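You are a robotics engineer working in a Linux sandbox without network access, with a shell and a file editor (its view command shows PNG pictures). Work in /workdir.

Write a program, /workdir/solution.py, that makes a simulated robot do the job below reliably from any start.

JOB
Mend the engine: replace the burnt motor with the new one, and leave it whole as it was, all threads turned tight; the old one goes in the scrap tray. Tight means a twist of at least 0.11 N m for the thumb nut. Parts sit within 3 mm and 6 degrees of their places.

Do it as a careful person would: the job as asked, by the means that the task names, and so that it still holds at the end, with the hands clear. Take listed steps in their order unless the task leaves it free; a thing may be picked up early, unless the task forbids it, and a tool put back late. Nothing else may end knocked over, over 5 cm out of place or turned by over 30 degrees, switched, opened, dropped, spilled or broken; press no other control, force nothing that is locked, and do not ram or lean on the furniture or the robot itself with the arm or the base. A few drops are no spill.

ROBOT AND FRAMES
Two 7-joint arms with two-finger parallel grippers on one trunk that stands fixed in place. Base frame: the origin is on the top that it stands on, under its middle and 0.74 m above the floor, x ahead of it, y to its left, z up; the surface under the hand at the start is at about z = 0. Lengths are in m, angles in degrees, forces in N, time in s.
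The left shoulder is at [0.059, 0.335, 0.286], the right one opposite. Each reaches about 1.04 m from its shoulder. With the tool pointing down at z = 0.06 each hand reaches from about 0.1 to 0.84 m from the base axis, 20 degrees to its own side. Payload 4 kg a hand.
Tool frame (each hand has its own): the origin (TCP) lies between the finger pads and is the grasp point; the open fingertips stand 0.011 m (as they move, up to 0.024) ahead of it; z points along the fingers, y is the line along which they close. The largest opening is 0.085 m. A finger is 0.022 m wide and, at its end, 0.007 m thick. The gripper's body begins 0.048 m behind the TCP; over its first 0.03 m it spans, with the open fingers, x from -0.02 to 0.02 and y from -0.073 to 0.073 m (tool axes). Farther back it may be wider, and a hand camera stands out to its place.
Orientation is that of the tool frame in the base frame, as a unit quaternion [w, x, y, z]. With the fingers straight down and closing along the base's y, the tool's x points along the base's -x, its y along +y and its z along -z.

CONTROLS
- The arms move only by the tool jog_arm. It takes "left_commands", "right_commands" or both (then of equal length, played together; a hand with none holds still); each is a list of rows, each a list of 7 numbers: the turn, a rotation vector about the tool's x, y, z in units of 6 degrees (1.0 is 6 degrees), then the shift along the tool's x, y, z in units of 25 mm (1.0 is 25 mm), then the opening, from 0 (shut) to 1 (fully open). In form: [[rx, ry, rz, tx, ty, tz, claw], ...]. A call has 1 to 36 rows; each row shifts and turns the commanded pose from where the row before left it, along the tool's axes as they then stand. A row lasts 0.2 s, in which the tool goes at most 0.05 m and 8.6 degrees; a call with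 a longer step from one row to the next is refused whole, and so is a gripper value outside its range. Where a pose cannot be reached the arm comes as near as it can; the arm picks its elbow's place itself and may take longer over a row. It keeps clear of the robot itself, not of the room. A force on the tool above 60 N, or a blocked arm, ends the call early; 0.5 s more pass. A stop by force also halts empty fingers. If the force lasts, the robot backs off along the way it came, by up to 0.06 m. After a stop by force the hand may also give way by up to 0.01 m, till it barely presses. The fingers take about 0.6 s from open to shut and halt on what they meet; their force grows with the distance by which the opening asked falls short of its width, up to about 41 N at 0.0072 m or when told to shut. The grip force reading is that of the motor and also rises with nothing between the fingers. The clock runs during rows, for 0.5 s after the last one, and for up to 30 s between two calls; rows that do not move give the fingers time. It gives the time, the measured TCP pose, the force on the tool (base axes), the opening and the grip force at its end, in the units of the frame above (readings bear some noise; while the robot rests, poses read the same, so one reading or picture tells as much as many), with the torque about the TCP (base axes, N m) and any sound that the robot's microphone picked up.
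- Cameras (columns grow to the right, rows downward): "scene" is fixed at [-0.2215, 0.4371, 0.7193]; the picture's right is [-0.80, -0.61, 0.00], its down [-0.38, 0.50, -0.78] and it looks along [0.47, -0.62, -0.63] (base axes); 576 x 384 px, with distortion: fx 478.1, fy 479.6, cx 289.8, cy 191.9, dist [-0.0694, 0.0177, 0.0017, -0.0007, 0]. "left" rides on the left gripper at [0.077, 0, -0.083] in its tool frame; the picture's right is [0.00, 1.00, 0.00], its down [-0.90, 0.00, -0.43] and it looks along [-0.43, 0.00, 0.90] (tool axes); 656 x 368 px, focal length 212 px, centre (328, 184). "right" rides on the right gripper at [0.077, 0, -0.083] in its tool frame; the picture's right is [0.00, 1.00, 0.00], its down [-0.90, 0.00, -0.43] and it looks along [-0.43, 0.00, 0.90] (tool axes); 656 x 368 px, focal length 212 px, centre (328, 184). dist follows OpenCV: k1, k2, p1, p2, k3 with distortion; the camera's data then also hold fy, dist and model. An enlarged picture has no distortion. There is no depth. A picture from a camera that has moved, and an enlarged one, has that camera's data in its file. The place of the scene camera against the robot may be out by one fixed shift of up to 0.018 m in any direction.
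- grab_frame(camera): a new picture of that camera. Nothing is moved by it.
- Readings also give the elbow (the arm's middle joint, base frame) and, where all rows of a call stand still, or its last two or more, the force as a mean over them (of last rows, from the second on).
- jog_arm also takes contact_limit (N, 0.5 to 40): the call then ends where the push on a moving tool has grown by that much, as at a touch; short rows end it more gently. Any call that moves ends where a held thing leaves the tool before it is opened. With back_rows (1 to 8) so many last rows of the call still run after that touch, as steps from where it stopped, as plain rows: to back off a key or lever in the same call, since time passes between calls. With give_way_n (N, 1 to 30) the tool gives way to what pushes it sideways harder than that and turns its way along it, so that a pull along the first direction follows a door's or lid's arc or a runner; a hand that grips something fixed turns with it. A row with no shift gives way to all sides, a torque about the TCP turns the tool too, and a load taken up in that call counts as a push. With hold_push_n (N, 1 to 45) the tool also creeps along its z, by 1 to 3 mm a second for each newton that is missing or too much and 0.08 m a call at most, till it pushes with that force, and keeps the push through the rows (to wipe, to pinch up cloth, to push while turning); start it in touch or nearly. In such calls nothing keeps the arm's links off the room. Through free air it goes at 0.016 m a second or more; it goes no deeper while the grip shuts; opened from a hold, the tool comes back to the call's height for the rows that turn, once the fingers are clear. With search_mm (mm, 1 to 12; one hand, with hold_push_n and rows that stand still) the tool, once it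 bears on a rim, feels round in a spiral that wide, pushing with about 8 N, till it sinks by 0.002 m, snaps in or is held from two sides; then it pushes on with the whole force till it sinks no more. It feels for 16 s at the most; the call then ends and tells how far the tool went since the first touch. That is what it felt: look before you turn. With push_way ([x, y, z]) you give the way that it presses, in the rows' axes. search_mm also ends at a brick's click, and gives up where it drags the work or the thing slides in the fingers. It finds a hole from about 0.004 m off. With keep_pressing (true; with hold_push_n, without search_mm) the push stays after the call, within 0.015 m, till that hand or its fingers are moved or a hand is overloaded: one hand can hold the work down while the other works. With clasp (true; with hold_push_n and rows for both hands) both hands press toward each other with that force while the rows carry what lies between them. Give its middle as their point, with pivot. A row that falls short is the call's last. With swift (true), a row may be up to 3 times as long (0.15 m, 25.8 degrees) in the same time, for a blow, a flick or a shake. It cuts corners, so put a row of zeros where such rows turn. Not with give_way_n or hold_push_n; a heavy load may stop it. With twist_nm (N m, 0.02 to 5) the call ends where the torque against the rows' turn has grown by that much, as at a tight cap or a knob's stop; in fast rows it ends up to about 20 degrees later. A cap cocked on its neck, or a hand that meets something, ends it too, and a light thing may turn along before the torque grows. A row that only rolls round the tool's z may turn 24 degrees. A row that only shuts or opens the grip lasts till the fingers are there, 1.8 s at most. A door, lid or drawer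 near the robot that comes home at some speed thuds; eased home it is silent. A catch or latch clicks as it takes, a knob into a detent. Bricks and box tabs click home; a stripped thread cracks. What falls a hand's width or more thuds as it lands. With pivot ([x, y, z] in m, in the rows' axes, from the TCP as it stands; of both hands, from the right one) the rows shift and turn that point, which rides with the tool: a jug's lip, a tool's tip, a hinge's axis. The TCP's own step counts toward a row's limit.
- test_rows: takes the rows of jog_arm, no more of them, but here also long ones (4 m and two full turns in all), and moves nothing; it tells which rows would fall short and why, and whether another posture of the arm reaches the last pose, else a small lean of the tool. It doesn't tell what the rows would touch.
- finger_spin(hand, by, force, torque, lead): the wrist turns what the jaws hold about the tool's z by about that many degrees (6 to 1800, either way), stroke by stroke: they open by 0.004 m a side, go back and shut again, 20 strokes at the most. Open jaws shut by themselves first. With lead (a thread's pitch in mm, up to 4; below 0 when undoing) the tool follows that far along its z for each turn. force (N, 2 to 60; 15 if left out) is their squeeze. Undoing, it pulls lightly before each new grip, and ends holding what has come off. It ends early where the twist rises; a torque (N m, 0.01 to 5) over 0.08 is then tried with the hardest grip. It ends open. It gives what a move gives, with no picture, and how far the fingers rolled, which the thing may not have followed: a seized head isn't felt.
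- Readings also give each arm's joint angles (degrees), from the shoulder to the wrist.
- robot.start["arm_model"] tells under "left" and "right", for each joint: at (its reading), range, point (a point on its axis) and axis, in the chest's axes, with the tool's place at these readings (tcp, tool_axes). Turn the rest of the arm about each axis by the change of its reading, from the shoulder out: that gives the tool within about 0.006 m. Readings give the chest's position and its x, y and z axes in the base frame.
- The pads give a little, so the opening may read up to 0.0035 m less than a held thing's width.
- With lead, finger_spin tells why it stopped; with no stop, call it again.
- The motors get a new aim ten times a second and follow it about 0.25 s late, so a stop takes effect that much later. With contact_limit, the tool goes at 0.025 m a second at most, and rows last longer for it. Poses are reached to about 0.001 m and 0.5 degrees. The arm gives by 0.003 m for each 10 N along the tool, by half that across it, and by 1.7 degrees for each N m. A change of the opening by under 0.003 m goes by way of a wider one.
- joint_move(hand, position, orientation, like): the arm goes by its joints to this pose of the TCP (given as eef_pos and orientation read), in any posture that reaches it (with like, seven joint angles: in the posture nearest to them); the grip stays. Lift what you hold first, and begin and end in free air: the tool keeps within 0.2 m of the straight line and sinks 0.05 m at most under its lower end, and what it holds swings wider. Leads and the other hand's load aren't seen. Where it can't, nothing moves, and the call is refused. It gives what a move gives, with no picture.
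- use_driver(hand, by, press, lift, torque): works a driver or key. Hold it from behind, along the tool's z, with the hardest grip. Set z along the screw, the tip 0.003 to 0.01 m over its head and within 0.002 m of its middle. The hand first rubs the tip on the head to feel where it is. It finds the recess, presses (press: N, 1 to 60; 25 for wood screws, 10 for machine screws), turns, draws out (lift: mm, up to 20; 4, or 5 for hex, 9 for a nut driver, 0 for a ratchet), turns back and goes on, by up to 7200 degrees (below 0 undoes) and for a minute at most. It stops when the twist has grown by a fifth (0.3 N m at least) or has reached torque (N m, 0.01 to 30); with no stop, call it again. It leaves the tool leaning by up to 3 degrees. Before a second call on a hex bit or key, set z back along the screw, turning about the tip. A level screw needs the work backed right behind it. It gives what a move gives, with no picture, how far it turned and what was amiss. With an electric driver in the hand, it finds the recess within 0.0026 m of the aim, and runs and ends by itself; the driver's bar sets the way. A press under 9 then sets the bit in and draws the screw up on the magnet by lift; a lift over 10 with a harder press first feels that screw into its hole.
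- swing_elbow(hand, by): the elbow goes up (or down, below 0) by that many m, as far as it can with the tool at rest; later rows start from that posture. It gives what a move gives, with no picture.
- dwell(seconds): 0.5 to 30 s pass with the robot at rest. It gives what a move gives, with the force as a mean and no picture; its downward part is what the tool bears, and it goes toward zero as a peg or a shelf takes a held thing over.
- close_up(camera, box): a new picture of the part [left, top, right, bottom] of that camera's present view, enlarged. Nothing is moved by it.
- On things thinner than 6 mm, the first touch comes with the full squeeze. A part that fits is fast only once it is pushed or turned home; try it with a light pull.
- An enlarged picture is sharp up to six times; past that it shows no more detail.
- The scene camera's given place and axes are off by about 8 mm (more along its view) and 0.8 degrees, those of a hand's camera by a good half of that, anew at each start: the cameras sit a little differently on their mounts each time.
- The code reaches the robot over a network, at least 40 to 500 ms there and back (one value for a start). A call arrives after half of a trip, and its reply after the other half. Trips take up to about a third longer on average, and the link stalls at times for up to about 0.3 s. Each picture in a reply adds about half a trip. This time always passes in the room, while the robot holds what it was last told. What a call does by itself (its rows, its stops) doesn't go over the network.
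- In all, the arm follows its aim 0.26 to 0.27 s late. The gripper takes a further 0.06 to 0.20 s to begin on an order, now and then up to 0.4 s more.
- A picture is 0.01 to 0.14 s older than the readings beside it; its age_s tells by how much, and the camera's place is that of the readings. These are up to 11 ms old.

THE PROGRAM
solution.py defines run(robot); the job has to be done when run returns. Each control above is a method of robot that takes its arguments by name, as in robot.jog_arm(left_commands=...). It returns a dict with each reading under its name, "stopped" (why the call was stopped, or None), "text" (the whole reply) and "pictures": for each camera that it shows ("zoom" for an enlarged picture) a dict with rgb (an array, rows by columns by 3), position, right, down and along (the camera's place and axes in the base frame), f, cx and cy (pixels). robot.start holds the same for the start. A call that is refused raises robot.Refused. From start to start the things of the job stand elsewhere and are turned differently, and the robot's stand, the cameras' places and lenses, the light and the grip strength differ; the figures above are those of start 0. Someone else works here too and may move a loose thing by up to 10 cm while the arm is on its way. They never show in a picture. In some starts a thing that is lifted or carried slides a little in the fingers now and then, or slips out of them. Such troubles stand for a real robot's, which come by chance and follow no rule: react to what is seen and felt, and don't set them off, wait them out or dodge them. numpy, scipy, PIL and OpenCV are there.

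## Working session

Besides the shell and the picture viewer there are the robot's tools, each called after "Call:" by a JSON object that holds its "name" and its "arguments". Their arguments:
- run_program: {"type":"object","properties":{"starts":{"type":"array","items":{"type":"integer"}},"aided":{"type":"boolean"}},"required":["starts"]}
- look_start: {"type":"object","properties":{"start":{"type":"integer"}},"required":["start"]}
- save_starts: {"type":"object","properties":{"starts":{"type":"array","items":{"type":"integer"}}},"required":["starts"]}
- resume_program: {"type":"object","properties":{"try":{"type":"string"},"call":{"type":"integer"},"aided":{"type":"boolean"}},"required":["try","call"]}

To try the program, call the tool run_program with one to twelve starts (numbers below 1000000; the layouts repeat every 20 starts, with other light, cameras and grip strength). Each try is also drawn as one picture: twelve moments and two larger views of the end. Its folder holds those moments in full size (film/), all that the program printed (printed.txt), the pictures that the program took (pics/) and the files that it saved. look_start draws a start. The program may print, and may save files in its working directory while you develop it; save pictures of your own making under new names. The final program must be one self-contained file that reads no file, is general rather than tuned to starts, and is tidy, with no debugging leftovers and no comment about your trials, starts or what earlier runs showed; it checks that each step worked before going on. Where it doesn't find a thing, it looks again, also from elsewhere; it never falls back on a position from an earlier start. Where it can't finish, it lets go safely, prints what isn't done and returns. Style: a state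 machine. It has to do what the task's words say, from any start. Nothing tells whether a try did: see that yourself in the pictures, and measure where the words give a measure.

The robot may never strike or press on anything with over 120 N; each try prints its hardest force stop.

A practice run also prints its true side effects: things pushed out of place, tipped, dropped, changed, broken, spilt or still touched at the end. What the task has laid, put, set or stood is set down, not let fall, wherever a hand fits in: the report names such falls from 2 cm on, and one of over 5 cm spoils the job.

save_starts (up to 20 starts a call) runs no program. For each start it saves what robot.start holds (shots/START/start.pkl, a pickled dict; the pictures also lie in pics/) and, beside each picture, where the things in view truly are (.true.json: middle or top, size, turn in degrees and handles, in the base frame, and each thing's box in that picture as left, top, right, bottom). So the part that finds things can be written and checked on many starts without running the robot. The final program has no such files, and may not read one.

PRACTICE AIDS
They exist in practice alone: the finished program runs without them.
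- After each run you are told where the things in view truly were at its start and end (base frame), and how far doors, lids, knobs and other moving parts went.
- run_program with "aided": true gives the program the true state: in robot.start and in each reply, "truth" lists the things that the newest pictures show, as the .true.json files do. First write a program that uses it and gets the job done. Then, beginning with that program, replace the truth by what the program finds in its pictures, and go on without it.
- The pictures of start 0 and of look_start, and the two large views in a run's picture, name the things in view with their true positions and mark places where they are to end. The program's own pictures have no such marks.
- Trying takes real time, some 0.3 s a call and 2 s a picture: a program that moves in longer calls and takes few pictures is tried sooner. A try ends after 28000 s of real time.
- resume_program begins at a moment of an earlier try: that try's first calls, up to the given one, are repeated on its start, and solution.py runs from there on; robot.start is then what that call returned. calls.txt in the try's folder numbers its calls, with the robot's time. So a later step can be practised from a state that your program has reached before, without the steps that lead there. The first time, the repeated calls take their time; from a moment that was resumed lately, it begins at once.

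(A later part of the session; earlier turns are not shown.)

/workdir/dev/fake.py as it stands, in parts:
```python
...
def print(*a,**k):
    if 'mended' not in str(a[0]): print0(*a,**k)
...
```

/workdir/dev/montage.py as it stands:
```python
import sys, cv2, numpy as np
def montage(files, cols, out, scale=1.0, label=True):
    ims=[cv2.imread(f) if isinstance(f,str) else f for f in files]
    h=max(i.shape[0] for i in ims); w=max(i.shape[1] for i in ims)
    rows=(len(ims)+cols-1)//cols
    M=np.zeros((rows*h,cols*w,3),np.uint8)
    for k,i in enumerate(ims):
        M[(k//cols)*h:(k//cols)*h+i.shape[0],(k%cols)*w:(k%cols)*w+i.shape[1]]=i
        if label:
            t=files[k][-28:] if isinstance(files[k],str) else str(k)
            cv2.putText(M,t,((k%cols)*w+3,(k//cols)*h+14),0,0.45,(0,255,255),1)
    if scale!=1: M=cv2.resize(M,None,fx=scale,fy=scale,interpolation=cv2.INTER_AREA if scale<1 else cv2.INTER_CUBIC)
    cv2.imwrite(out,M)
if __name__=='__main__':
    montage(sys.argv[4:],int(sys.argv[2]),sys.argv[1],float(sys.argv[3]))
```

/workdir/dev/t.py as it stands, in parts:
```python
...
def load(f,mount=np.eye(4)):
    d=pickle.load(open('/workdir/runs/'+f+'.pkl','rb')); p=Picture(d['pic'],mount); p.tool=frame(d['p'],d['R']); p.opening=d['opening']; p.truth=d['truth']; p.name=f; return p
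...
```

```bash
cd /workdir && cat src/d_vision.py && cat solution.py && cat dev/snap.py dev/leaf.py dev/brief.py dev/drops.py dev/tidy.txt; ls runs | tail -30
```

```text
# ------------------------------------------------------------------ vision

LIKELY = 0.15          # the mark from which a match is worth a closer look
SURE = 0.36            # from which it is believed, if none is better
CERTAIN = 0.55         # from which no better one is looked for
HUES = {'blue': (200, 245, 0.45), 'green': (105, 170, 0.3), 'orange': (15, 45, 0.6),
        'brass': (22, 66, 0.5), 'brown': (5, 42, 0.5), 'red': (-18, 12, 0.5),
        'wood': (28, 58, 0.25)}


class Picture:
    """One picture, the pose of its camera, and the things that may block its view."""

    def __init__(self, data, mount=np.eye(4), blockers=()):
        self.rgb = np.ascontiguousarray(data['rgb'])
        self.given = frame(data['position'], np.c_[data['right'], data['down'], data['along']])
        self.pose = self.given @ mount
        self.focal, self.centre = data['f'], np.array([data['cx'], data['cy']]) - 0.5
        self.size = np.array(self.rgb.shape[1::-1])
        self.own_blockers = self.blockers = list(blockers)
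        self.maps = {}

    @property
    def eye(self):
        return self.pose[:3, 3]

    def project(self, points):
        local = (points - self.eye) @ self.pose[:3, :3]
        return self.centre + self.focal * local[..., :2] / np.maximum(local[..., 2:], 1e-3)

    def shows(self, pixels):
        return np.all((pixels > 2) & (pixels < self.size - 3), -1)

    def clear(self, points):
        """Whether each point is in the picture with nothing known in front of it."""
        seen = self.shows(self.project(points))
        for shape, pose in self.blockers:
            seen &= ~shape.hides(pose, points, self.eye)
        return seen

    def on_level(self, pixels, z):
        rays = np.c_[(pixels - self.centre) / self.focal, np.ones(len(pixels))] @ self.pose[:3, :3].T
        return self.eye + rays * ((z - self.eye[2]) / np.minimum(rays[:, 2], -1e-3))[:, None]

    def pixels_per_metre(self, point):
        return self.focal / max((point - self.eye) @ self.pose[:3, 2], 0.03)

    @staticmethod
    def sample(image, pixels, outside=0.0):
        flat = pixels.reshape(-1, 2).astype(np.float32)
        padded = np.resize(flat, (-(-max(len(flat), 1) // 1024), 1024, 2)) if len(flat) else \
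            np.zeros((1, 1, 2), np.float32)
        values = cv2.remap(image, padded, None, cv2.INTER_LINEAR, borderValue=outside)
        return values.reshape(-1, *image.shape[2:])[:len(flat)].reshape(*pixels.shape[:-1], *image.shape[2:])

    def slopes(self, blur):
        """Products of the colour slopes, scaled so that a sharp step gives its height squared."""
        blur = round(1.4 ** round(np.log(max(blur, 0.9)) / np.log(1.4)), 2)
        if blur not in self.maps:
            smooth = cv2.GaussianBlur(np.log(self.rgb.astype(np.float32) + 20), (0, 0), blur)
            scale = np.hypot(blur, 0.8) * 2.5 / 8
            dx = cv2.Sobel(smooth, cv2.CV_32F, 1, 0, scale=scale)
            dy = cv2.Sobel(smooth, cv2.CV_32F, 0, 1, scale=scale)
            self.maps[blur] = np.dstack([(dx * dx).mean(2), (dx * dy).mean(2), (dy * dy).mean(2)])
        return self.maps[blur]

    def steps(self, pixels, across, blur):
        """The squared colour steps across and along lines through the pixels."""
        xx, xy, yy = np.moveaxis(self.sample(self.slopes(blur), pixels), -1, 0)
        nx, ny = across[..., 0], across[..., 1]
        over = xx * nx * nx + 2 * xy * nx * ny + yy * ny * ny
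        return over, xx + yy - over

    def edginess(self, pixels, across, blur):
        over, along = self.steps(pixels, across, blur)
        return (over - along) / (over + along + 0.015)

    def likeness(self, colour):
        """How much each pixel looks like the colour, from 0 to 1."""
        if colour not in self.maps:
            smooth = cv2.GaussianBlur(self.rgb.astype(np.float32) / 255, (0, 0), 1.0)
            hue, saturation, value = cv2.split(cv2.cvtColor(smooth, cv2.COLOR_RGB2HSV))
            saturation = saturation * value / (value + 0.015)
            if colour == 'grey':
                like = np.clip((0.42 - saturation) / 0.12, 0, 1) * np.clip((value - 0.07) / 0.05, 0, 1)
            elif colour == 'dark':
                like = np.clip((0.45 - value) / 0.15, 0, 1)
            else:
                low, high, least = HUES[colour]
                inside = (high - low) / 2 - abs(wrap(hue - (low + high) / 2))
                like = np.clip(inside / 6 + 1, 0, 1) * np.clip((saturation - least) / 0.12 + 1, 0, 1)
            if colour == 'brass':
                like = np.maximum(like, 0.65 * np.clip((value - 0.72) / 0.1, 0, 1))  # it glares
            self.maps[colour] = like.astype(np.float32)
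        return self.maps[colour]


def facing(edges, eye):
    """Which edges face an eye (or each of many) that is given in the shape's frame."""
    sight = eye[..., None, :] - edges[:, :3]
    first, second = (sight * edges[:, 6:9]).sum(-1) > 0, (sight * edges[:, 9:12]).sum(-1) > 0
    return np.where(edges[:, 12] > 0, first ^ second, first | second)


def seen_edges(shape, pose, picture):
    edges = shape.edges[facing(shape.edges, carry(inverse(pose), picture.eye))]
    points = carry(pose, edges[:, :3])
    return edges[picture.clear(points) & ~shape.hides(pose, points, picture.eye)]


def drawn(picture, points, directions):
    """Pixels of points on lines, the lines' normals there, and how little they are foreshortened."""
    pixels = picture.project(points)
    along = picture.project(points + 0.0005 * directions) - pixels
    full = np.linalg.norm(np.cross(unit(points - picture.eye), directions), axis=-1)
    return pixels, unit(along)[..., ::-1] * (1, -1), full


def match(shape, pose, pictures):
    """How well the edges and the colours of a shape at a pose agree with the pictures, 0 to 1."""
    marks = []
    for picture in pictures:
        edges = seen_edges(shape, pose, picture)
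        if len(edges) < 12:
            continue
        pixels, across, full = drawn(picture, carry(pose, edges[:, :3]), edges[:, 3:6] @ pose[:3, :3].T)
        blur = 0.0003 * picture.pixels_per_metre(pose[:3, 3])
        edge = np.average(picture.edginess(pixels, across, blur), weights=edges[:, 13] * full + 1e-9)
        marks.append(max(edge, 0) * (0.2 + 0.8 * colour_match(shape, pose, picture)))
    return float(np.mean(marks)) if marks else 0.0


def colour_match(shape, pose, picture):
    points = carry(pose, shape.faces[:, :3])
    square = (unit(picture.eye - points) * (shape.faces[:, 3:] @ pose[:3, :3].T)).sum(1)
    seen = (square > 0.3) & picture.clear(points) & ~shape.hides(pose, points, picture.eye)
    marks = [picture.sample(picture.likeness(colour),
                            picture.project(points[seen & (shape.colours == colour)])).mean()
             for colour in set(shape.colours[seen])]
    return float(np.mean(marks)) if marks else 0.5


def refine(shape, pose, pictures, freedom, reach=0.003, pivot=None):
    """Moves a shape's edges onto those of the pictures.

    freedom is the doubt about the pose: three lengths in mm and three angles, along the
    base's axes about the shape's middle, or else in the frame of the pivot.
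    """
    pivot = frame(carry(pose, shape.centre)) if pivot is None else pivot
    doubt = np.r_[np.array(freedom[:3]) / 1000, freedom[3:]]
    moved = np.zeros(6)
    for width in np.geomspace(reach, 0.00035, 2 + int(2.5 * np.log(reach / 0.00035))):
        rates, offsets, strengths, weights, spreads = [], [], [], [], []
        for picture in pictures:
            edges = seen_edges(shape, pose, picture)
            if not len(edges):
                continue
            points = carry(pose, edges[:, :3])
            pixels, across, full = drawn(picture, points, edges[:, 3:6] @ pose[:3, :3].T)
            scale = picture.pixels_per_metre(points.mean(0))
            spread = max(width * scale, 0.9)
            push = np.stack([((picture.project(points + 1e-4 * axis) - pixels) * across).sum(1) / 1e-4
                             for axis in pivot[:3, :3].T], 1)
            ladder = np.linspace(-2.5, 2.5, 25) * spread
            over, along = picture.steps(pixels[:, None] + ladder[:, None] * across[:, None],
                                        across[:, None], spread / 3.5)
            size = np.sqrt(np.maximum(over, 0))
            before, at, after = size[:, :-2], size[:, 1:-1], size[:, 2:]
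            peak = (at >= before) & (at > after)
            rest = 0.5 * (before - after) / np.minimum(before - 2 * at + after, -1e-9)
            strength = np.clip((over - along) / (over + along + 0.03), 0, 1)[:, 1:-1] * peak
            rates.append(np.c_[push, np.radians(np.cross(carry(inverse(pivot), points), push))] / spread)
            offsets.append((ladder[1:-1] + rest * peak * (ladder[1] - ladder[0])) / spread)
            strengths.append(strength ** 2)
            weights.append(edges[:, 13] * full)
        if not rates:
            break
        rates, offsets, strengths = np.vstack(rates), np.vstack(offsets), np.vstack(strengths)
        weights, step = np.concatenate(weights), np.zeros(6)
        for _ in range(8):
            pull = strengths * np.exp(-0.5 * (offsets - (rates @ step)[:, None]) ** 2)
            pull *= (weights / (pull.sum(1) + 0.15))[:, None]
            normal = 0.3 * (rates.T * pull.sum(1)) @ rates + np.diag(doubt ** -2.0)
            step = np.linalg.solve(normal, 0.3 * rates.T @ (pull * offsets).sum(1) - moved / doubt ** 2)
        pose, moved = pivot @ twist(step) @ inverse(pivot) @ pose, moved + step
    return pose


def rough_marks(shape, poses, picture, blur):
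    """A quick, blurred match of many poses to one picture."""
    edges = shape.edges[np.random.default_rng(0).permutation(len(shape.edges))]
    middle = carry(inverse(poses[len(poses) // 2]), picture.eye)
    top = poses[0][2, :3]
    edges = edges[np.where(edges[:, 12] > 0, facing(edges, middle),
                           np.maximum(edges[:, 6:9] @ top, edges[:, 9:12] @ top) > 0.5)]
    edges = edges[~shape.hides(np.eye(4), edges[:, :3], top)][:70]
    faces = np.flatnonzero(shape.faces[:, 3:] @ top > 0.5)
    faces = faces[~shape.hides(np.eye(4), shape.faces[faces, :3], top)]
    pixel_blur = blur * picture.pixels_per_metre(poses[:, :3, 3].mean(0))
    marks = []
    for some in np.array_split(poses, 1 + len(poses) // 4000):
        axes, places = some[:, :3, :3].transpose(0, 2, 1), some[:, None, :3, 3]
        pixels, across, _ = drawn(picture, edges[:, :3] @ axes + places, edges[:, 3:6] @ axes)
        edge = picture.edginess(pixels, across, pixel_blur) @ edges[:, 13] / edges[:, 13].sum()
        colours = []
        for colour in sorted(set(shape.colours[faces])):
            points = shape.faces[faces[shape.colours[faces] == colour], :3]
            points = points[::1 + len(points) // 14]
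            colours.append(picture.sample(picture.likeness(colour),
                                          picture.project(points @ axes + places), 0.6).mean(1))
        marks.append((np.maximum(edge, 0) + 0.1) * (0.1 + (np.prod(colours, 0) if colours else 1)))
    return np.concatenate(marks)


def best_of(shape, guesses, pictures, freedom, blur=0.002, keep=3, pivot=None):
    """Refines the most likely of many guessed poses; gives (mark, pose) pairs, the best first.

    guesses is a list of arrays of poses; those of one array have the same side up.
    """
    found = []
    for poses in (poses for poses in guesses if len(poses)):
        marks = sum(rough_marks(shape, poses, picture, blur) for picture in pictures)
        for _ in range(keep):
            k = marks.argmax()
            if marks[k] <= 0:
                break
            found.append((marks[k], poses[k]))
            near = np.linalg.norm(poses[:, :3, 3] - poses[k, :3, 3], axis=1) < 3 * blur
            alike = (poses[:, :3, :3] * poses[k, :3, :3]).sum((1, 2)) > 2.9
            marks = np.where(near & alike, 0, marks)
    found.sort(key=lambda pair: -pair[0])
    poses = [refine(shape, pose, pictures, freedom, 1.2 * blur, pivot) for _, pose in found[:3 * keep]]
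    return sorted(((match(shape, pose, pictures), pose) for pose in poses), key=lambda pair: -pair[0])


def lattice(places, yaws, rest=np.eye(4)):
    """The poses of a thing that lies as in rest, at every one of the places and yaws."""
    poses = np.tile(np.array([shift(yaw=yaw) @ rest for yaw in yaws]), (len(places), 1, 1))
    poses[:, :3, 3] += np.repeat(places, len(yaws), 0)
    return poses


def disc(centre, radius, step):
    line = np.arange(-int(radius / step), int(radius / step) + 1) * step
    offsets = np.stack(np.meshgrid(line, line, [0.0]), -1).reshape(-1, 3)
    return np.asarray(centre, float) + offsets[np.linalg.norm(offsets, axis=1) <= radius]


def around(pose, radius, swing=0):
    """Poses that lie beside a pose and are turned a little against it."""
    return lattice(disc(pose[:3, 3], radius, 0.003), np.arange(-swing, swing + 1, 4), frame(axes=pose[:3, :3]))


def sight_nuts(picture, engine):
    """The pixels of both nuts' tops in a picture of the whole engine, or None."""
    guesses = [around(raised(engine, z), 0.021, 4) for z in np.arange(-0.018, 0.019, 0.006)]
    mark, pose = best_of(NUT_PAIR, guesses, [picture], (10, 10, 10, 1, 1, 3), keep=2)[0]
    return picture.project(carry(pose, NUT_TOPS)) if mark >= SURE else None


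def calibrate(views, engine):
    """How the camera sits on its mount and where the engine stands, from (picture, nuts' tops) pairs."""
    def misses(values):
        tops = carry(shift(values[6], values[7], 0, values[8]), NUT_TOPS)
        errors = []
        for picture, pixels in views:
            picture.pose = picture.given @ twist(values[:6])
            errors += list((picture.project(tops) - pixels).ravel() / picture.focal / 0.001)
        return np.r_[errors, values[:3] / (0.005, 0.005, 0.01), values[3:6] / 0.7]

    while len(views) >= 4:
        best = least_squares(misses, np.r_[np.zeros(6), engine[:2, 3], heading(engine)],
                             x_scale=[1e-3] * 3 + [0.3] * 3 + [1e-3] * 2 + [0.3]).x
        errors = np.sqrt((misses(best)[:-6].reshape(-1, 4) ** 2).mean(1))
        if errors.max() < 3:
            return twist(best[:6]), shift(best[6], best[7], 0, best[8])
        views = [view for k, view in enumerate(views) if k != errors.argmax()]
    raise Trouble('the thumb nuts are not seen well enough')
"""Replaces the burnt motor of a model engine with the new one.

The left hand does the work and finds everything with its own camera, by
matching simple 3-D shapes of the parts to the pictures.  Lengths are in
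metres and angles in degrees; a pose is a 4 x 4 matrix in the base frame.
"""
from collections import Counter, namedtuple
from contextlib import suppress
from enum import Enum, auto
from functools import lru_cache
from itertools import islice, product

import cv2
import numpy as np
from scipy.optimize import least_squares
from scipy.spatial import cKDTree
from scipy.spatial.transform import Rotation
< truncated lines 297-578 >
..., 47.5, 71.5, 'dark', weight=0.6),
             box(-136, -85, -28, 28, 77, 81, 'grey', weight=0.4), step=0.004)
NUT_PAIR = Shape(*nut_solids(-STUD, 106), *nut_solids(STUD, 106),
                 box(-86, 69.5, -21, 21, 60, 106, 'blue', weight=0), step=0.002)
ENGINE = Shape(*NUT_PAIR.solids[:4], box(-86, 69.5, -21, 21, 43, 106, 'blue'),
               box(-136, -85, -28, 28, 120, 124, 'grey'), step=0.004)
CHASSIS = Shape(box(-136.5, 73.5, -28, 28, 40, 43, 'dark'), box(-145, 82, -24, 24, 9, 40, weight=0),
                box(-24, 24, -16, 16, 43, 45.5, holes=[oblong(-20.5, 20.5, -12.5, 12.5)]), *stud_solids())
TRAY = Shape(box(-42, 42, -51, 51, 0, 4, 'red', weight=0.3),
             box(-45, -42, -54, 54, 0, 20), box(42, 45, -54, 54, 0, 20),
             box(-45, 45, -54, -51, 0, 20), box(-45, 45, 51, 54, 0, 20), step=0.005)
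SERVICE_BOARD = Shape(box(-266, 204, -75, 75, 0, 9, 'wood', 3),
                      box(-113, 51, -38, 38, 9, 21, weight=0), step=0.008)
LEAFLET = Shape(Solid([[-96, 0], [96, 0], [96, 265], [92, 265]], -210, 210, axes=ALONG_X, weight=0),
                box(-210, 210, 0, 325, 0, 1, 'grey', axes=twist([0, -0.096, 0, 54.6, 0, 0])), step=0.012)
LEAFLET_ZONE = Shape(Solid([[-120, 0], [115, 0], [115, 285], [85, 285]], -230, 230, axes=ALONG_X, weight=0))
ENGINE_ZONE = Shape(box(-145, 85, -35, 35, 0, 175, weight=0))
WALL = Shape(box(-700, 700, 540, 600, 0, 500, weight=0))
ROBOT_FOOT = Shape(Solid(ring(48), 0, 90, weight=0), box(-90, 52, -30, 30, 70, 120, weight=0),
                   box(-120, 25, -20, 20, 105, 500, weight=0),
                   Solid(ring(52, 60, 330), 0, 330, weight=0), Solid(ring(52, 60, -330), 0, 330, weight=0))


def fingertip(opening):
    """How far the fingertips stand ahead of the tool's origin."""
    return np.sqrt(0.0575 ** 2 - (opening / 2 - 0.0057) ** 2) - 0.033


def gripper(opening):
    """The hand's shape in the tool frame."""
    return gripper_shape(round(1000 * np.clip(opening, 0, 0.085)))


@lru_cache(None)
def gripper_shape(opening):
    half, end = opening / 2, 1000 * fingertip(opening / 1000)
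    links = np.array([[half + 7, end - 12], [half, end - 38], [12, -60], [40, -66],
                      [half / 2 + 52, -48], [half + 15, end - 15]])
    return Shape(box(-11, 11, half, half + 7.5, end - 38, end, weight=0),
                 box(-11, 11, -half - 7.5, -half, end - 38, end, weight=0),
                 Solid(links, -17, 17, axes=ALONG_X, weight=0),
                 Solid(links[::-1] * (-1, 1), -17, 17, axes=ALONG_X, weight=0),
                 box(-30, 30, -43, 43, -90, -50, weight=0), Solid(ring(46, corners=12), -330, -90, weight=0))


CAMERA_HOUSINGS = Shape(box(30, 100, -24, 24, -130, -70, weight=0), box(30, 80, -48, 48, -195, -150, weight=0))


# -------------------------------------------------------------------- hand

WIDEST = 0.085
PITCH = 0.0008
DOWN = np.diag([1.0, -1.0, -1.0])


def pointing(place, yaw, lean=(0, 0)):
    """A tool pose: fingers down with the camera's side toward yaw, then leant over."""
    return frame(place, turn([*lean, 0]) @ turn([0, 0, yaw]) @ DOWN)


def stance(pose, near):
    """A tool pose as place, yaw and lean, with the yaw counted to lie closest to near."""
    axis = np.cross(-UP, pose[:3, 2])
    lean = unit(axis) * np.degrees(np.arctan2(np.linalg.norm(axis), -pose[2, 2]))
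    yaw = heading(turn(-lean) @ pose[:3, :3])
    return np.r_[pose[:3, 3], near + wrap(yaw - near), lean[:2]]


class Hand:
    """One arm and its gripper."""

    def __init__(self, robot, side):
        self.robot, self.side = robot, side
        self.sign = 1 if side == 'left' else -1
        self.shoulder = np.array([0.06, 0.33 * self.sign, 0.286])
        self.read(robot.start)
        self.width = min(self.opening, WIDEST)

    def read(self, reply):
        w, x, y, z = reply[self.side + '_orientation']
        self.pose = frame(reply[self.side + '_eef_pos'], Rotation.from_quat([x, y, z, w]).as_matrix())
        self.opening = reply[self.side + '_opening']
        self.joints = reply[self.side + '_joint angles']
        self.yaw = stance(self.pose, self.bearing(self.pose) - self.sign * self.joints[6])[3]
        return reply

    def to_wrist(self, pose):
        return carry(pose, (0, 0, -0.31)) - self.shoulder

    def bearing(self, pose):
        """The yaw at which the wrist is in the middle of its range."""
        x, y, _ = self.to_wrist(pose)
        return np.degrees(np.arctan2(y, x))

    def in_range(self, pose):
        return 0.255 < np.linalg.norm(self.to_wrist(pose)) < 0.715

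    def handy(self, pose):
        """Whether the arm comes to a pose with its elbow up and its wrist not wound too far."""
        *_, yaw, lean_x, lean_y = stance(pose, 0)
        return self.in_range(pose) and abs(wrap(yaw - self.bearing(pose))) < 166 - np.hypot(lean_x, lean_y)

    def course(self, goals, step=0.035, rate=7.5):
        """The poses, one for each row, that lead from here through the goals."""
        poses, here = [], stance(self.pose, self.yaw)
        for goal in goals:
            there = stance(goal, here[3])
            if abs(there[3] - self.bearing(goal)) > 183:
                there = stance(goal, self.bearing(goal))
            way = there - here
            count = max(np.linalg.norm(way[:3]) / step, (abs(way[3]) + np.hypot(*way[4:])) / rate)
            stops = np.linspace(here, there, 2 + int(count - 1e-6))[1:]
            poses += [pointing(stop[:3], stop[3], stop[4:]) for stop in stops]
            here = there
        return poses

    def row(self, rotation=(0, 0, 0), move=(0, 0, 0)):
        return [*(float(v) / 6 for v in rotation), *(float(v) / 0.025 for v in move),
                float(np.clip(self.width / WIDEST, 0, 1))]

    def rows(self, poses):
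        steps = [inverse(a) @ b for a, b in zip([self.pose, *poses], poses)]
        return [self.row(turn_of(step[:3, :3]), step[:3, 3]) for step in steps]

    def call(self, control, **arguments):
        try:
            return getattr(self.robot, control)(**arguments)
        except self.robot.Refused as refusal:
            raise Trouble(f'{control} was refused: {refusal}') from None

    def play(self, rows, **options):
        """Runs rows; gives the reason if they were stopped."""
        return self.read(self.call('jog_arm', **{self.side + '_commands': rows}, **options))['stopped']

    def go(self, *goals, step=0.035, **options):
        """Moves through the goals; gives the reason if the move was stopped."""
        while goals:
            poses = self.course(goals, step * 1.001, 7.51)
            stopped = self.play(self.rows(poses[:36]), **options)
            if stopped:
                return stopped
            goals = poses[36:]
        return None

    def reach(self, *goals, **options):
        """Moves through the goals and makes sure of having come to the last."""
        for _ in range(2):
            stopped = self.go(*goals, **options)
            distance, angle = apart(self.pose, goals[-1])
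            if distance < 0.003 and angle < 1.5:
                return
            if stopped or distance > 0.03:
                break
            goals = goals[-1:]
        raise Trouble(f'the hand did not get there ({stopped or "out of reach"})')

    def settle(self, goal, within=0.0007):
        for _ in range(4):
            distance, angle = apart(self.pose, goal)
            if distance < within and angle < 0.7:
                return
            self.go(goal)

    def can_reach(self, *goals):
        rows = self.rows(self.course(goals, 0.08, 20))
        return 'every row is in reach' in self.call('test_rows', **{self.side + '_commands': rows})['text']

    def contorted(self):
        """Whether the upper arm has got twisted round, which narrows the shoulder's range."""
        return abs(self.joints[2]) > 110

    def untwisting_pose(self):
        """A pose at which the upper arm stands upright, so that it can twist with the tool at rest."""
        bearing = self.bearing(self.pose)
        place = self.shoulder + turn((0, 0, bearing))[:, 0] * 0.29
        return pointing((*place[:2], 0.28), bearing)

    def untwist(self):
        x, y, z, w = Rotation.from_matrix(self.pose[:3, :3]).as_quat()
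        self.read(self.call('joint_move', hand=self.side, position=self.pose[:3, 3].tolist(),
                            orientation=[w, x, y, z], like=[-self.bearing(self.pose), 2, 0, 110, 0, 68, 0]))

    def grip(self, width):
        self.width = min(width, WIDEST)
        self.play([self.row()])

    def roll(self, angle, rate, lead=0.0, **options):
        """Rolls about the tool's z, following a thread; gives the angle that it went."""
        count = 1 + int(abs(angle) / rate - 1e-6)
        before = self.yaw
        self.play([self.row((0, 0, angle / count), (0, 0, lead * angle / 360 / count))] * count, **options)
        return abs(self.yaw - before)

    def feel_in(self):
        """Presses lightly and feels round for the place where the load sinks in."""
        self.play([self.row()] * 2, hold_push_n=8, search_mm=3)

    def tighten(self, torque):
        """Turns what lies between the fingers till it takes the torque; tells whether it did."""
        reply = self.read(self.call('finger_spin', hand=self.side, by=120, force=20, torque=torque,
                                    lead=1000 * PITCH))
        self.width = min(self.opening, WIDEST)
        return 'rose to the torque' in reply['text']

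def run(robot):
    np.set_printoptions(precision=3,suppress=True)
    h=Hand(robot,'left'); r=Hand(robot,'right')
    r.reach(raised(r.pose,0.05),pointing((0.38,-0.5,0.38),90))
    def tell(tag,d):
        h.read(d); e=np.array(d['left_elbow'])-h.shoulder; w=h.to_wrist(h.pose)
        print(tag,d['time_s'],stance(h.pose,0)*[1000,1000,1000,1,1,1],np.round(h.joints),'elbow',e,'side %.3f'%np.cross(unit(w*(1,1,0)),e)[2],d['stopped'],d['text'].split('\n')[-1][:200] if 'swing' in tag else '')
    for place,yaw,like in (((.187,.137,.27),70.6,[-84,-78,-38,130,-43,118,-19]),((.419,.381,.2),-90,[-150,-36,-120,117,-41,51,143]),((.18,.05,.25),-89,[-54,-30,-94,120,-34,63,66]),((.18,.066,.22),-255,[125,40,90,131,-47,60,-111]),((.18,.066,.22),-235,[10,50,-90,128,56,67,104]),((.46,.48,.2),-90,[-47,37,-40,105,32,49,81]),((-.004,.095,.2),-269.8,[-68,-10,-166,137,-5,32,176])):
        try:
            h.go(raised(h.pose,max(0,0.36-h.pose[2,3])))
            p=pointing((*place[:2],0.36),yaw); x,y,z,w=Rotation.from_matrix(p[:3,:3]).as_quat()
            tell('JM',robot.joint_move(hand='left',position=p[:3,3].tolist(),orientation=[w,x,y,z],like=like))
            h.go(pointing(place,yaw)); tell('down',robot.dwell(seconds=0.5))
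            tell('swing',robot.swing_elbow(hand='left',by=0.3))
            tell('swing2',robot.swing_elbow(hand='left',by=0.3))
        except (robot.Refused,Trouble) as e: print('refused',e)
import glob,pickle,sys,time
exec(''.join(open(f).read() for f in sorted(glob.glob('/workdir/src/*.py'))))
np.set_printoptions(precision=3,suppress=True,linewidth=200)
class R0:
    def __init__(s,n): s.start=pickle.load(open(f'/workdir/shots/{n%20}/start.pkl','rb'))
def bench_of(run,n):
    s=pickle.load(open(f'/workdir/runs/{run}/s{n}.pkl','rb')); b=Bench(Hand(R0(int(run.split('start')[1])),'left'))
    for t in b.things:
        t.__dict__.update(s['things'][t.name])
        if t.name==s['held']: b.held,b.hold=t,Hold(*s['hold'])
    return b
import sys,glob,pickle,re,numpy as np
# when did the true place of a thing change, by picture number
name=sys.argv[1]
for run in sys.argv[2:]:
    fs=sorted(glob.glob(f'/workdir/runs/{run}/p*.pkl'),key=lambda f:int(re.search(r'p(\d+)\.pkl',f)[1])); prev=None; pn=0; out=[]
    for f in fs:
        n=int(re.search(r'p(\d+)\.pkl',f)[1])
        for t in pickle.load(open(f,'rb'))['truth']:
            if t['name']==name:
                c=np.array(t['centre'])*1000
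                if prev is None or np.linalg.norm(c-prev)>1.5: out.append(f"{pn}-{n}:{c.round().astype(int).tolist()} y{t['yaw']} t{t['tilt']}"); prev=c
                pn=n
    print(run,*out)
import sys,re,glob
for d in sorted(sum((glob.glob(f'/workdir/runs/{a}*') if '_' not in a else [f'/workdir/runs/{a}'] for a in sys.argv[1:] if a[0]!='-'),[])):
    out=[]; seen={}; last=''
    for l in open(d+'/log.txt'):
        l=l.rstrip()
        m=re.match(r'([A-Z_]+) (.*) #(\d+) t ([\d.]+)',l)
        if m:
            if m[1] not in('RECOVER','PLAN'):
                last=m[3]
                if '-a' in sys.argv: out.append(f"{m[1][:3].lower()}:{m[2][:3]}")
        elif l.startswith('!!'):
            l=l[3:]
            if 'staged: the' in l or l.startswith('Not done') and out and out[-1].startswith('[Not done'): continue
            l=l.replace('the hand did not get there','X').replace('STAGED DROP','DROP').replace('LAY_ASIDE','LAY').replace(' (left hand)','').replace('The engine is mended, both nuts are tight and the burnt motor is in the scrap tray.','MENDED')
            key=re.sub(r'\d','',l[:40]); seen[key]=seen.get(key,0)+1
            if seen[key]<=2 or 'DROP' in l: out.append('['+l[:75]+f' #{last}]')
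        elif 'JOINT_MOVE' in l: out.append('JM')
        elif l.startswith('END') or 'Error' in l or 'REFUSED' in l: out.append(l[:150])
    print(d.split('/')[-1],' '.join(out),[v for v in seen.values() if v>2] or '','\n')
DROPS = Counter(); RNG = None; CHANCE = 0.011
def STAGE(s, a):
    """practice only: opens the fingers in the middle of a carry"""
    global RNG
    if RNG is None: RNG = np.random.default_rng(int(abs(sum(s.start['left_joint angles'])) * 1000) + int(s.start['pictures']['scene']['rgb'].sum()) % 1000)
    part, rows = JOB.bench.held, a.get('left_commands')
    if not part or not rows or len(rows) < 3 or 'hold_push_n' in a or DROPS[part.name] >= 2 or sum(DROPS.values()) >= 7: return None
    if RNG.random() > (0.25 if 'contact_limit' not in a and len(rows) > 8 else 0.05): return None
    DROPS[part.name] += 1; k = RNG.integers(len(rows) - 1); wide = min(1, (JOB.hand.opening + 0.012) / WIDEST)
    new = [r[:6] + [wide if i >= k else r[6]] for i, r in enumerate(rows[:k + 5])]
    s.r.jog_arm(left_commands=new); s.calls += 1
    d = dict(s.r.jog_arm(left_commands=[[0] * 7])); d['stopped'] = 'staged: the held thing left the tool'
    T = JOB.hand.pose
    for r in rows[:k + 1]: T = T @ frame(np.array(r[3:6]) * 0.025, turn(np.array(r[:3]) * 6))
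    log('!! STAGED DROP', part.name, 'near', (T[:3, 3] * 1000).round())
    return d
state is State.PLAN and not job.bench.held and not job.bench.burnt.fallen and all(p.pose is not None and not job.bench.astray(p) for p in job.bench.stack[1:])
014_start6
014_start8
015_start0
015_start10
015_start11
015_start12
015_start13
015_start16
015_start18
015_start2
015_start3
015_start5
015_start7
015_start9
016_start13
017_start5
018_start10
019_start20
019_start21
019_start22
019_start24
019_start28
019_start29
019_start30
019_start31
019_start33
019_start35
019_start37
019_start38
020_start1
```

```bash
cd /workdir && cat runs/020_start1/printed.txt | cut -c1-260; sed -n 26,46p dev/fake.py; cp -r src dev/src_v19
```

```text
refused it found no way there; nothing moved
JM 12.6 [418.9   380.7   359.7   -90.081  -0.081  -0.081] [-139.  -15. -112.   88.  -14.   86.  117.] elbow [ 0.075 -0.088  0.407] side -0.098 None 
down 15.8 [420.    381.9   200.6   -89.838   0.162   0.   ] [-146.  -25. -118.  109.  -25.   61.  128.] elbow [ 0.14  -0.112  0.381] side -0.130 None 
swing 17.5 [420.    382.1   200.6   -89.676   0.162   0.   ] [-157.  -19. -135.  110.  -16.   57.  119.] elbow [ 0.126 -0.072  0.392] side -0.089 None chest axes: [[1.0, 0.0, 0.0], [0.0, 1.0, 0.0], [0.0, 0.0, 1.0]]
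swing2 19.1 [420.    381.7   200.1   -89.838   0.162   0.   ] [-166.  -17. -147.  110.  -11.   56.  114.] elbow [ 0.12  -0.049  0.403] side -0.066 None chest axes: [[1.0, 0.0, 0.0], [0.0, 1.0, 0.0], [0.0, 0.0, 1.0]]
JM 27.2 [180.1    49.8   359.8   -89.19    0.082  -0.08 ] [-35. -16. -80.  96. -15.  87.  46.] elbow [-0.105 -0.059  0.405] side -0.120 None 
down 30.1 [180.3    50.9   250.3   -88.541  -0.244   0.078] [-47. -19. -92. 113. -21.  68.  52.] elbow [-0.107 -0.096  0.394] side -0.137 None 
swing 33.1 [180.7    50.4   250.2   -88.703  -0.082   0.08 ] [ -89.   -5. -149.  114.   -3.   62.   30.] elbow [-0.017 -0.038  0.419] side -0.031 None chest axes: [[1.0, 0.0, 0.0], [0.0, 1.0, 0.0], [0.0, 0.0, 1.0]]
swing2 34.3 [180.6    50.3   250.2   -88.703  -0.082   0.08 ] [ -89.   -5. -149.  114.   -3.   62.   30.] elbow [-0.017 -0.038  0.419] side -0.031 None chest axes: [[1.0, 0.0, 0.0], [0.0, 1.0, 0.0], [0.0, 0.0, 1.0]]
JM 48.8 [179.9    66.2   360.    104.793   0.342  -0.119] [ 148.   26.  119.  101.  -22.   92. -133.] elbow [-0.157 -0.11   0.375] side -0.188 None 
down 51.8 [180.1    66.2   219.9   105.275  -0.182   0.139] [ 138.   28.  102.  122.  -31.   68. -128.] elbow [-0.144 -0.146  0.368] side -0.192 None 
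swing 53.9 [179.7    65.6   219.5   105.275  -0.252   0.048] [ 138.   11.   84.  122.  -13.   58. -152.] elbow [-0.056 -0.065  0.41 ] side -0.078 None chest axes: [[1.0, 0.0, 0.0], [0.0, 1.0, 0.0], [0.0, 0.0, 1.0]]
swing2 55.5 [179.9    65.8   219.7   105.275  -0.252   0.048] [ 129.    6.   70.  122.   -7.   56. -160.] elbow [-0.024 -0.043  0.42 ] side -0.040 None chest axes: [[1.0, 0.0, 0.0], [0.0, 1.0, 0.0], [0.0, 0.0, 1.0]]
JM 73.6 [179.8    66.    360.    124.974   0.053   0.102] [  -4.   34. -112.   98.   31.   95.  126.] elbow [0.229 0.032 0.353] side 0.221 None 
down 76.7 [180.5    66.3   221.4   124.974  -0.207  -0.15 ] [  2.  39. -99. 118.  41.  73. 118.] elbow [0.264 0.007 0.332] side 0.243 None 
swing 79.6 [180.7    66.3   221.    124.974  -0.207  -0.15 ] [ 15.   9. -56. 119.   9.  56. 160.] elbow [ 0.059 -0.006  0.414] side 0.051 None chest axes: [[1.0, 0.0, 0.0], [0.0, 1.0, 0.0], [0.0, 0.0, 1.0]]
swing2 80.8 [180.8    66.3   220.9   124.974  -0.207  -0.15 ] [ 15.   9. -56. 119.   9.  56. 160.] elbow [ 0.061 -0.007  0.416] side 0.053 None chest axes: [[1.0, 0.0, 0.0], [0.0, 1.0, 0.0], [0.0, 0.0, 1.0]]
JM 86.7 [460.1   480.8   360.2   -89.838  -0.162  -0.   ] [-25.  16.  -5.  78.   1.  86. 109.] elbow [0.103 0.05  0.408] side 0.010 None 
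down 89.9 [459.8   479.7   199.6   -90.405   0.162  -0.001] [-23.  22.  -3. 100.   2.  58. 109.] elbow [0.143 0.07  0.389] side 0.016 None 
swing 91.1 [459.8   479.6   199.5   -90.405   0.162  -0.001] [-23.  22.  -3. 100.   2.  58. 109.] elbow [0.143 0.07  0.389] side 0.016 None chest axes: [[1.0, 0.0, 0.0], [0.0, 1.0, 0.0], [0.0, 0.0, 1.0]]
swing2 92.2 [459.8   479.7   199.6   -90.405   0.162  -0.001] [-23.  22.  -3. 100.   2.  58. 109.] elbow [0.143 0.07  0.389] side 0.016 None chest axes: [[1.0, 0.0, 0.0], [0.0, 1.0, 0.0], [0.0, 0.0, 1.0]]
JM 101.0 [ -4.1    95.    360.4    90.486  -0.082   0.243] [ -20.   13. -134.  104.    9.   85.  154.] elbow [0.08  0.043 0.411] side 0.066 None 
down 104.2 [ -4.1    95.6   200.1    89.919  -0.081  -0.243] [ -20.   -2. -120.  128.   -2.   51.  171.] elbow [-0.021  0.006  0.42 ] side -0.021 None 
swing 105.3 [ -4.     95.6   200.     89.919  -0.     -0.324] [ -20.   -2. -120.  128.   -2.   51.  171.] elbow [-0.021  0.006  0.42 ] side -0.021 None chest axes: [[1.0, 0.0, 0.0], [0.0, 1.0, 0.0], [0.0, 0.0, 1.0]]
swing2 106.5 [ -4.     95.6   200.     89.919  -0.     -0.324] [ -20.   -2. -120.  128.   -2.   51.  171.] elbow [-0.021  0.006  0.42 ] side -0.021 None chest axes: [[1.0, 0.0, 0.0], [0.0, 1.0, 0.0], [0.0, 0.0, 1.0]]
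            x,y,z,w=Rotation.from_matrix(h.pose[:3,:3]).as_quat()
            d.update({side+'_eef_pos':h.pose[:3,3].copy(),side+'_orientation':[w,x,y,z],side+'_opening':s.open if side=='left' else .085,side+'_joint angles':[0]*6+[h.sign*(h.bearing(h.pose)-h.yaw)]})
        return d
    def joint_move(s,**k): return s.reply()
    def test_rows(s,**k): return s.reply()
    def finger_spin(s,**k): s.open=0.03; s.held=None; s.t+=10; return s.reply()
    def pic(s,box):
        P=s.h['left'].pose@CAM; k=656/(box[2]-box[0]); s.pics+=1
        return dict(rgb=np.full((368,656,3),128,np.uint8),position=P[:3,3],right=P[:3,0],down=P[:3,1],along=P[:3,2],f=211.5*k,cx=(328-box[0])*k,cy=(184-box[1])*k)
    def grab_frame(s,camera): return s.reply(pictures={'left':s.pic([0,0,656,368])})
    def close_up(s,camera,box):
        assert box[0]>=0 and box[1]>=0 and box[2]<=656 and box[3]<=368,box
        return s.reply(pictures={'zoom':s.pic(box)})
    def fingers(s,w):
        h=s.h['left']; b=s.b
        if s.held and w>s.open+0.001:
            p=s.held; s.held=None
            if not b.on_engine(p):
                p.pose=b.laid(p,p.pose)
                if 60<tilt(p.pose)<85: p.pose=shift(*(p.middle()[:2]+p.pose[2,0]*p.pose[:2,0]*0.2),0,heading(p.pose))@p.rests[0].pose
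        if s.held: return
```

```bash
cd /workdir && python3 dev/brief.py 019 | cut -c1-900; python3 - <<'E'
import pickle,glob,json
st=pickle.load(open('/workdir/shots/0/start.pkl','rb'))
print(st['arm_model']['left'])
for n in range(20):
    T={}
    for f in glob.glob(f'/workdir/shots/{n}/pics/*.true.json'):
        for t in json.load(open(f))['things']: T[t['name']]=t
    t=T['engine leaflet']; print(n,t['centre'],t['yaw'],t.get('size'))
E
```

```text
019_start20 JM [MENDED #509] END 943.2  

019_start21 [PICK, clamp: the fingers met something on the way in #306] [FIT, rear nut: X (out of reach) #442] [FIT, rear nut: there is no clear way for the hand #448] [FIT, rear nut: there is no clear way for the hand #457] [Not done: the rear nut is not known to be fitted. #565] END 756.6 [13] 

019_start22 [PICK, body: the fingers did not close on it #408] [MENDED #589] END 1111.2  

019_start24 [PICK, clamp: the fingers did not close on it #273] [MENDED #532] END 972.8  

019_start28 [MENDED #506] END 1145.1  

019_start29 [MENDED #484] END 984.2  

019_start30 [PICK, new motor: the fingers met something on the way in #238] [MENDED #522] END 966.2  

019_start31 [MENDED #539] END 1133.0  

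019_start33 [MENDED #544] END 1240.5  

019_start35 [PICK, ballast block: the fingers met something on the way in #306] [MENDED #537] END 994.6  

019_start37 [MAKE_ROOM, new motor: there is no way to take hold of it #51] [MAKE_ROOM, new motor: there is no way to take hold of it #159] JM JM [Not done: the burnt motor is not known to be scrapped. #875] END 1382.0 [14] 

019_start38     REFUSED test_rows the rows must be a list of 1 to 36 entries [UNSCREW, front nut: test_rows was refused: the rows must be a list of 1 to  #32]     REFUSED test_rows the rows must be a list of 1 to 36 entries [UNSCREW, front nut: test_rows was refused: the rows must be a list of 1 to  #35]     REFUSED test_rows the rows must be a list of 1 to 36 entries     REFUSED test_rows the rows must be a list of 1 to 36 entries     REFUSED test_rows the rows must be a list of 1 to 36 entries     REFUSED test_rows the rows must be a list of 1 to 36 entries     REFUSED test_rows the rows must be a list of 1 to 36 entries     REFUSED test_rows the rows must be a list of 1 to 36 entries     REFUSED test_rows the rows must be a list of 1 to 36 entries JM [FIT, circuit board: X (stopped in row 17: the held thing left the tool; the #386] [MENDED #615] END 1363.7 [9] 

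{'at': [-15.72, 22.38, -39.39, 85.37, 14.34, 77.35, 155.32], 'range': [[-175.0, 175.0], [-126.0, 126.0], [-175.0, 175.0], [2.0, 145.0], [-175.0, 175.0], [-117.0, 117.0], [-175.0, 175.0]], 'point': [[0.06, 0.33, -0.1283], [0.0585, 0.3352, 0.0], [0.1339, 0.363, 0.1946], [0.2088, 0.379, 0.3906], [0.3913, 0.2883, 0.3466], [0.4852, 0.245, 0.3234], [0.4851, 0.2448, 0.156]], 'axis': [[0.0, 0.0, -1.0], [-0.271, 0.9626, 0.0], [0.3665, 0.1032, 0.9247], [0.3554, 0.9029, -0.2417], [0.8866, -0.4075, -0.2187], [0.4176, 0.9086, 0.0], [0.0002, -0.0001, -1.0]], 'slides': [False, False, False, False, False, False, False], 'tcp': [0.4851, 0.2448, 0.0139], 'tool_axes': [[-1.0, 0.0001, -0.0002], [0.0001, 1.0, -0.0001], [0.0002, -0.0001, -1.0]]}
0 [0.442, -0.003, 0.133] -84.0 [0.42, 0.193, 0.265]
1 [0.44, -0.009, 0.133] -91.0 [0.42, 0.193, 0.265]
2 [0.469, -0.014, 0.133] -107.0 [0.42, 0.193, 0.265]
3 [0.423, 0.048, 0.133] -91.0 [0.42, 0.193, 0.265]
4 [0.423, -0.104, 0.133] -98.0 [0.42, 0.193, 0.265]
5 [0.449, -0.035, 0.133] -84.0 [0.42, 0.193, 0.265]
6 [0.462, -0.096, 0.133] -87.0 [0.42, 0.193, 0.265]
7 [0.428, 0.007, 0.133] -75.0 [0.42, 0.193, 0.265]
8 [0.472, -0.027, 0.133] -91.0 [0.42, 0.193, 0.265]
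9 [0.469, -0.061, 0.133] -102.0 [0.42, 0.193, 0.265]
10 [0.448, 0.033, 0.133] -87.0 [0.42, 0.193, 0.265]
11 [0.42, -0.063, 0.133] -88.0 [0.42, 0.193, 0.265]
12 [0.465, -0.019, 0.133] -93.0 [0.42, 0.193, 0.265]
13 [0.463, 0.074, 0.133] -74.0 [0.42, 0.193, 0.265]
14 [0.473, 0.061, 0.133] -81.0 [0.42, 0.193, 0.265]
15 [0.407, 0.021, 0.133] -97.0 [0.42, 0.193, 0.265]
16 [0.48, 0.04, 0.133] -87.0 [0.42, 0.193, 0.265]
17 [0.457, 0.083, 0.133] -76.0 [0.42, 0.193, 0.265]
18 [0.478, 0.1, 0.133] -85.0 [0.42, 0.193, 0.265]
19 [0.41, 0.05, 0.133] -89.0 [0.42, 0.193, 0.265]
```

```bash
cd /workdir && cat dev/refit.py dev/t.py | head -80; grep -h "FIT confirm leaflet" runs/019_*/log.txt | cut -c1-170
```

```text
# re-runs all saved sightings/inspections with the present code
exec(open('/workdir/dev/t.py').read())
exec(''.join(open(f).read() for f in sorted(glob.glob('/workdir/src/[e-g]_*.py'))))
h=open('/workdir/dev/hooks.py').read(); exec(h[h.index('NAMES ='):h.index('class Proxy')])
for run in sum((sorted(glob.glob('/workdir/runs/'+a)) for a in sys.argv[2:]),[]):
  run=run.split('/')[-1]; out=[]; done=set()
  for f in fitsof(run):
    if f['who'] not in ('sightings','inspect','locate') or sys.argv[1] not in f['name']+'*' or (f['name'],f['pics'][-1]) in done: continue
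    done.add((f['name'],f['pics'][-1]))
    W=Worker.__new__(Worker); W.bench=b=Bench(None)
    for t in b.things: t.pose=f['poses'][t.name]
    th=next(t for t in b.things if t.name==f['name']); th.last=f["found"][0][1] if th.name=="body" and f["found"][0][1] is not None else np.eye(4); P=picsof(run,f); name,c=NAMES[th.name]
    if f['found'][0][1] is None: continue
    T=[t for t in P[-1].truth if t['name']==name]
    if not T: continue
    old=f['found'][0][1]; tr=min(T,key=lambda t:np.linalg.norm(carry(old,c)-t['centre']))
    if len(P)==1: r=[(match(th.shape,p,P),p) for p in W.sightings(th,P[0],np.array(tr['centre'])*(1,1,0),0.12)]
    else: r=W.locate(th,disc(th.middle(old),0.015,0.003),P,FREE,0.002,0.008)
    e=lambda p:round(1000*np.linalg.norm(carry(p,c)-tr['centre']),1)
    lim=12 if len(P)==1 else 3
    if not r or e(r[0][1])>lim or e(old)>lim: out.append(f"{th.name[:5]}{f['pics']} old {f['found'][0][0]:.2f}/{e(old)} new "+' '.join(f'{m:.2f}/{e(p)}' for m,p in r[:2])+f" tt{tr['tilt']}")
  print(run,len(done),*out,sep='\n   ',flush=True)
import glob,pickle,sys,time
exec(''.join(open(f).read() for f in sorted(glob.glob('/workdir/src/[a-d]_*.py'))))
sys.path.insert(0,'/workdir/dev')
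from montage import montage
np.set_printoptions(precision=4,suppress=True,linewidth=200)
def load(f,mount=np.eye(4)):
    d=pickle.load(open('/workdir/runs/'+f+'.pkl','rb')); p=Picture(d['pic'],mount); p.tool=frame(d['p'],d['R']); p.opening=d['opening']; p.truth=d['truth']; p.name=f; return p
def overlay(pic,items,k=1,crop=None):
    im=cv2.resize(pic.rgb[:,:,::-1],None,fx=k,fy=k,interpolation=cv2.INTER_CUBIC)
    allp=[]
    for shape,pose in items:
        e=seen_edges(shape,pose,pic)
        if not len(e): continue
        P=carry(pose,e[:,:3]); d=e[:,3:6]@pose[:3,:3].T*0.0005
        for a,b in zip(pic.project(P-d),pic.project(P+d)):
            cv2.line(im,tuple(int(v) for v in ((a+.5)*k-.5)*16),tuple(int(v) for v in ((b+.5)*k-.5)*16),(255,0,255),1,cv2.LINE_AA,4); allp.append(a*k)
    if crop and allp:
        c=(np.min(allp,0)+np.max(allp,0))/2; im=cv2.getRectSubPix(im,crop,(float(int(c[0]))+.5*(1-crop[0]%2),float(int(c[1]))+.5*(1-crop[1]%2)))
    cv2.putText(im,getattr(pic,'name','')[-28:],(3,12),0,0.4,(0,255,255),1)
    return im
def mont(ims,cols,scale=1.0): montage(ims,cols,'/workdir/dev/m1.png',scale,label=False)
def six(T): return np.r_[T[:3,3]*1000,turn_of(T[:3,:3])].round(2)
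def loadm(run,n):
    d=pickle.load(open(f'/workdir/runs/{run}/p{n}.pkl','rb')); p=load(f'{run}/p{n}',d['mount']); p.blockers=p.own_blockers=[(gripper(p.opening),p.tool)]; return p
SH={'body':BODY,'clamp':CLAMP,'ballast block':BALLAST,'circuit board':CIRCUIT,'front nut':NUT,'rear nut':NUT,'new motor':NEW_MOTOR,'burnt motor':BURNT_MOTOR,'chassis':CHASSIS,'scrap tray':TRAY,'service board':SERVICE_BOARD,'leaflet':LEAFLET,'wall':WALL,'robot':ROBOT_FOOT}
def fitsof(run): return pickle.load(open(f'/workdir/runs/{run}/fits.pkl','rb'))
def picsof(run,f):
    P=[loadm(run,n) for n in f['pics']]
    for p in P: p.blockers=p.own_blockers+[(SH[k],v) for k,v in f['poses'].items() if v is not None and k not in (f['name'],f['held'])]
    return P
def show(run,n,k=0):
    f=[f for f in fitsof(run) if f['pics'][-1]==n][-1]
    return [overlay(p,[(SH[f['name']],f['found'][k][1])] if f['found'][k][1] is not None else []) for p in picsof(run,f)]
  FIT confirm leaflet pics [4] n 328 marks [0.69, 0.69, 0.51] [444.2   1.6 133. ] yaw -83.9 tilt 0.1 | ERR [ 2.2  4.6 -0. ] true yaw -84.0 tilt 0 cpu 0.1
  FIT confirm leaflet pics [4] n 328 marks [0.69, 0.65, 0.65] [442.8  -3.9 133.1] yaw -90.9 tilt 0.1 | ERR [2.8 5.1 0.1] true yaw -91.0 tilt 0 cpu 0.1
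  FIT confirm leaflet pics [5] n 328 marks [0.74, 0.74, 0.69] [471.1 -21.  133. ] yaw -106.6 tilt 0.1 | ERR [ 2.1 -7.   0. ] true yaw -107.0 tilt 0 cpu 0.1
  FIT confirm leaflet pics [4] n 328 marks [0.68, 0.68, 0.68] [ 425.5 -101.4  133.2] yaw -98.2 tilt 0.2 | ERR [2.5 2.6 0.2] true yaw -98.0 tilt 0 cpu 0.1
  FIT confirm leaflet pics [5] n 328 marks [0.73, 0.73, 0.58] [474.8 -21.7 133.2] yaw -91.3 tilt 0.1 | ERR [2.8 5.3 0.2] true yaw -91.0 tilt 0 cpu 0.1
  FIT confirm leaflet pics [4] n 328 marks [0.7, 0.7, 0.7] [470.2 -68.7 133.1] yaw -102.3 tilt 0.1 | ERR [ 1.2 -7.7  0.1] true yaw -102.0 tilt 0 cpu 0.1
  FIT confirm leaflet pics [6] n 328 marks [0.69, 0.69, 0.68] [449.7  40.6 133.1] yaw -87.3 tilt 0.1 | ERR [1.7 6.6 0.1] true yaw -87.0 tilt 0 cpu 0.1
  FIT confirm leaflet pics [5] n 328 marks [0.68, 0.68, 0.5] [420.2 -57.  133.1] yaw -87.5 tilt 0.3 | ERR [0.2 6.  0.1] true yaw -88.0 tilt 0 cpu 0.1
  FIT confirm leaflet pics [5] n 328 marks [0.74, 0.74, 0.54] [464.8  82.  133.2] yaw -74.1 tilt 0.1 | ERR [1.8 8.  0.2] true yaw -74.0 tilt 0 cpu 0.1
  FIT confirm leaflet pics [4] n 328 marks [0.63, 0.63, 0.62] [409.1  16.  133.2] yaw -96.5 tilt 0.1 | ERR [ 2.1 -5.   0.2] true yaw -97.0 tilt 0 cpu 0.1
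  FIT confirm leaflet pics [5] n 328 marks [0.69, 0.69, 0.68] [457.4  92.  133. ] yaw -75.3 tilt 0.1 | ERR [0.4 9.  0. ] true yaw -76.0 tilt 0 cpu 0.1
  FIT confirm leaflet pics [6] n 328 marks [0.72, 0.72, 0.72] [480.  110.3 133. ] yaw -84.7 tilt 0.1 | ERR [ 2.  10.3  0. ] true yaw -85.0 tilt 0 cpu 0.1
```

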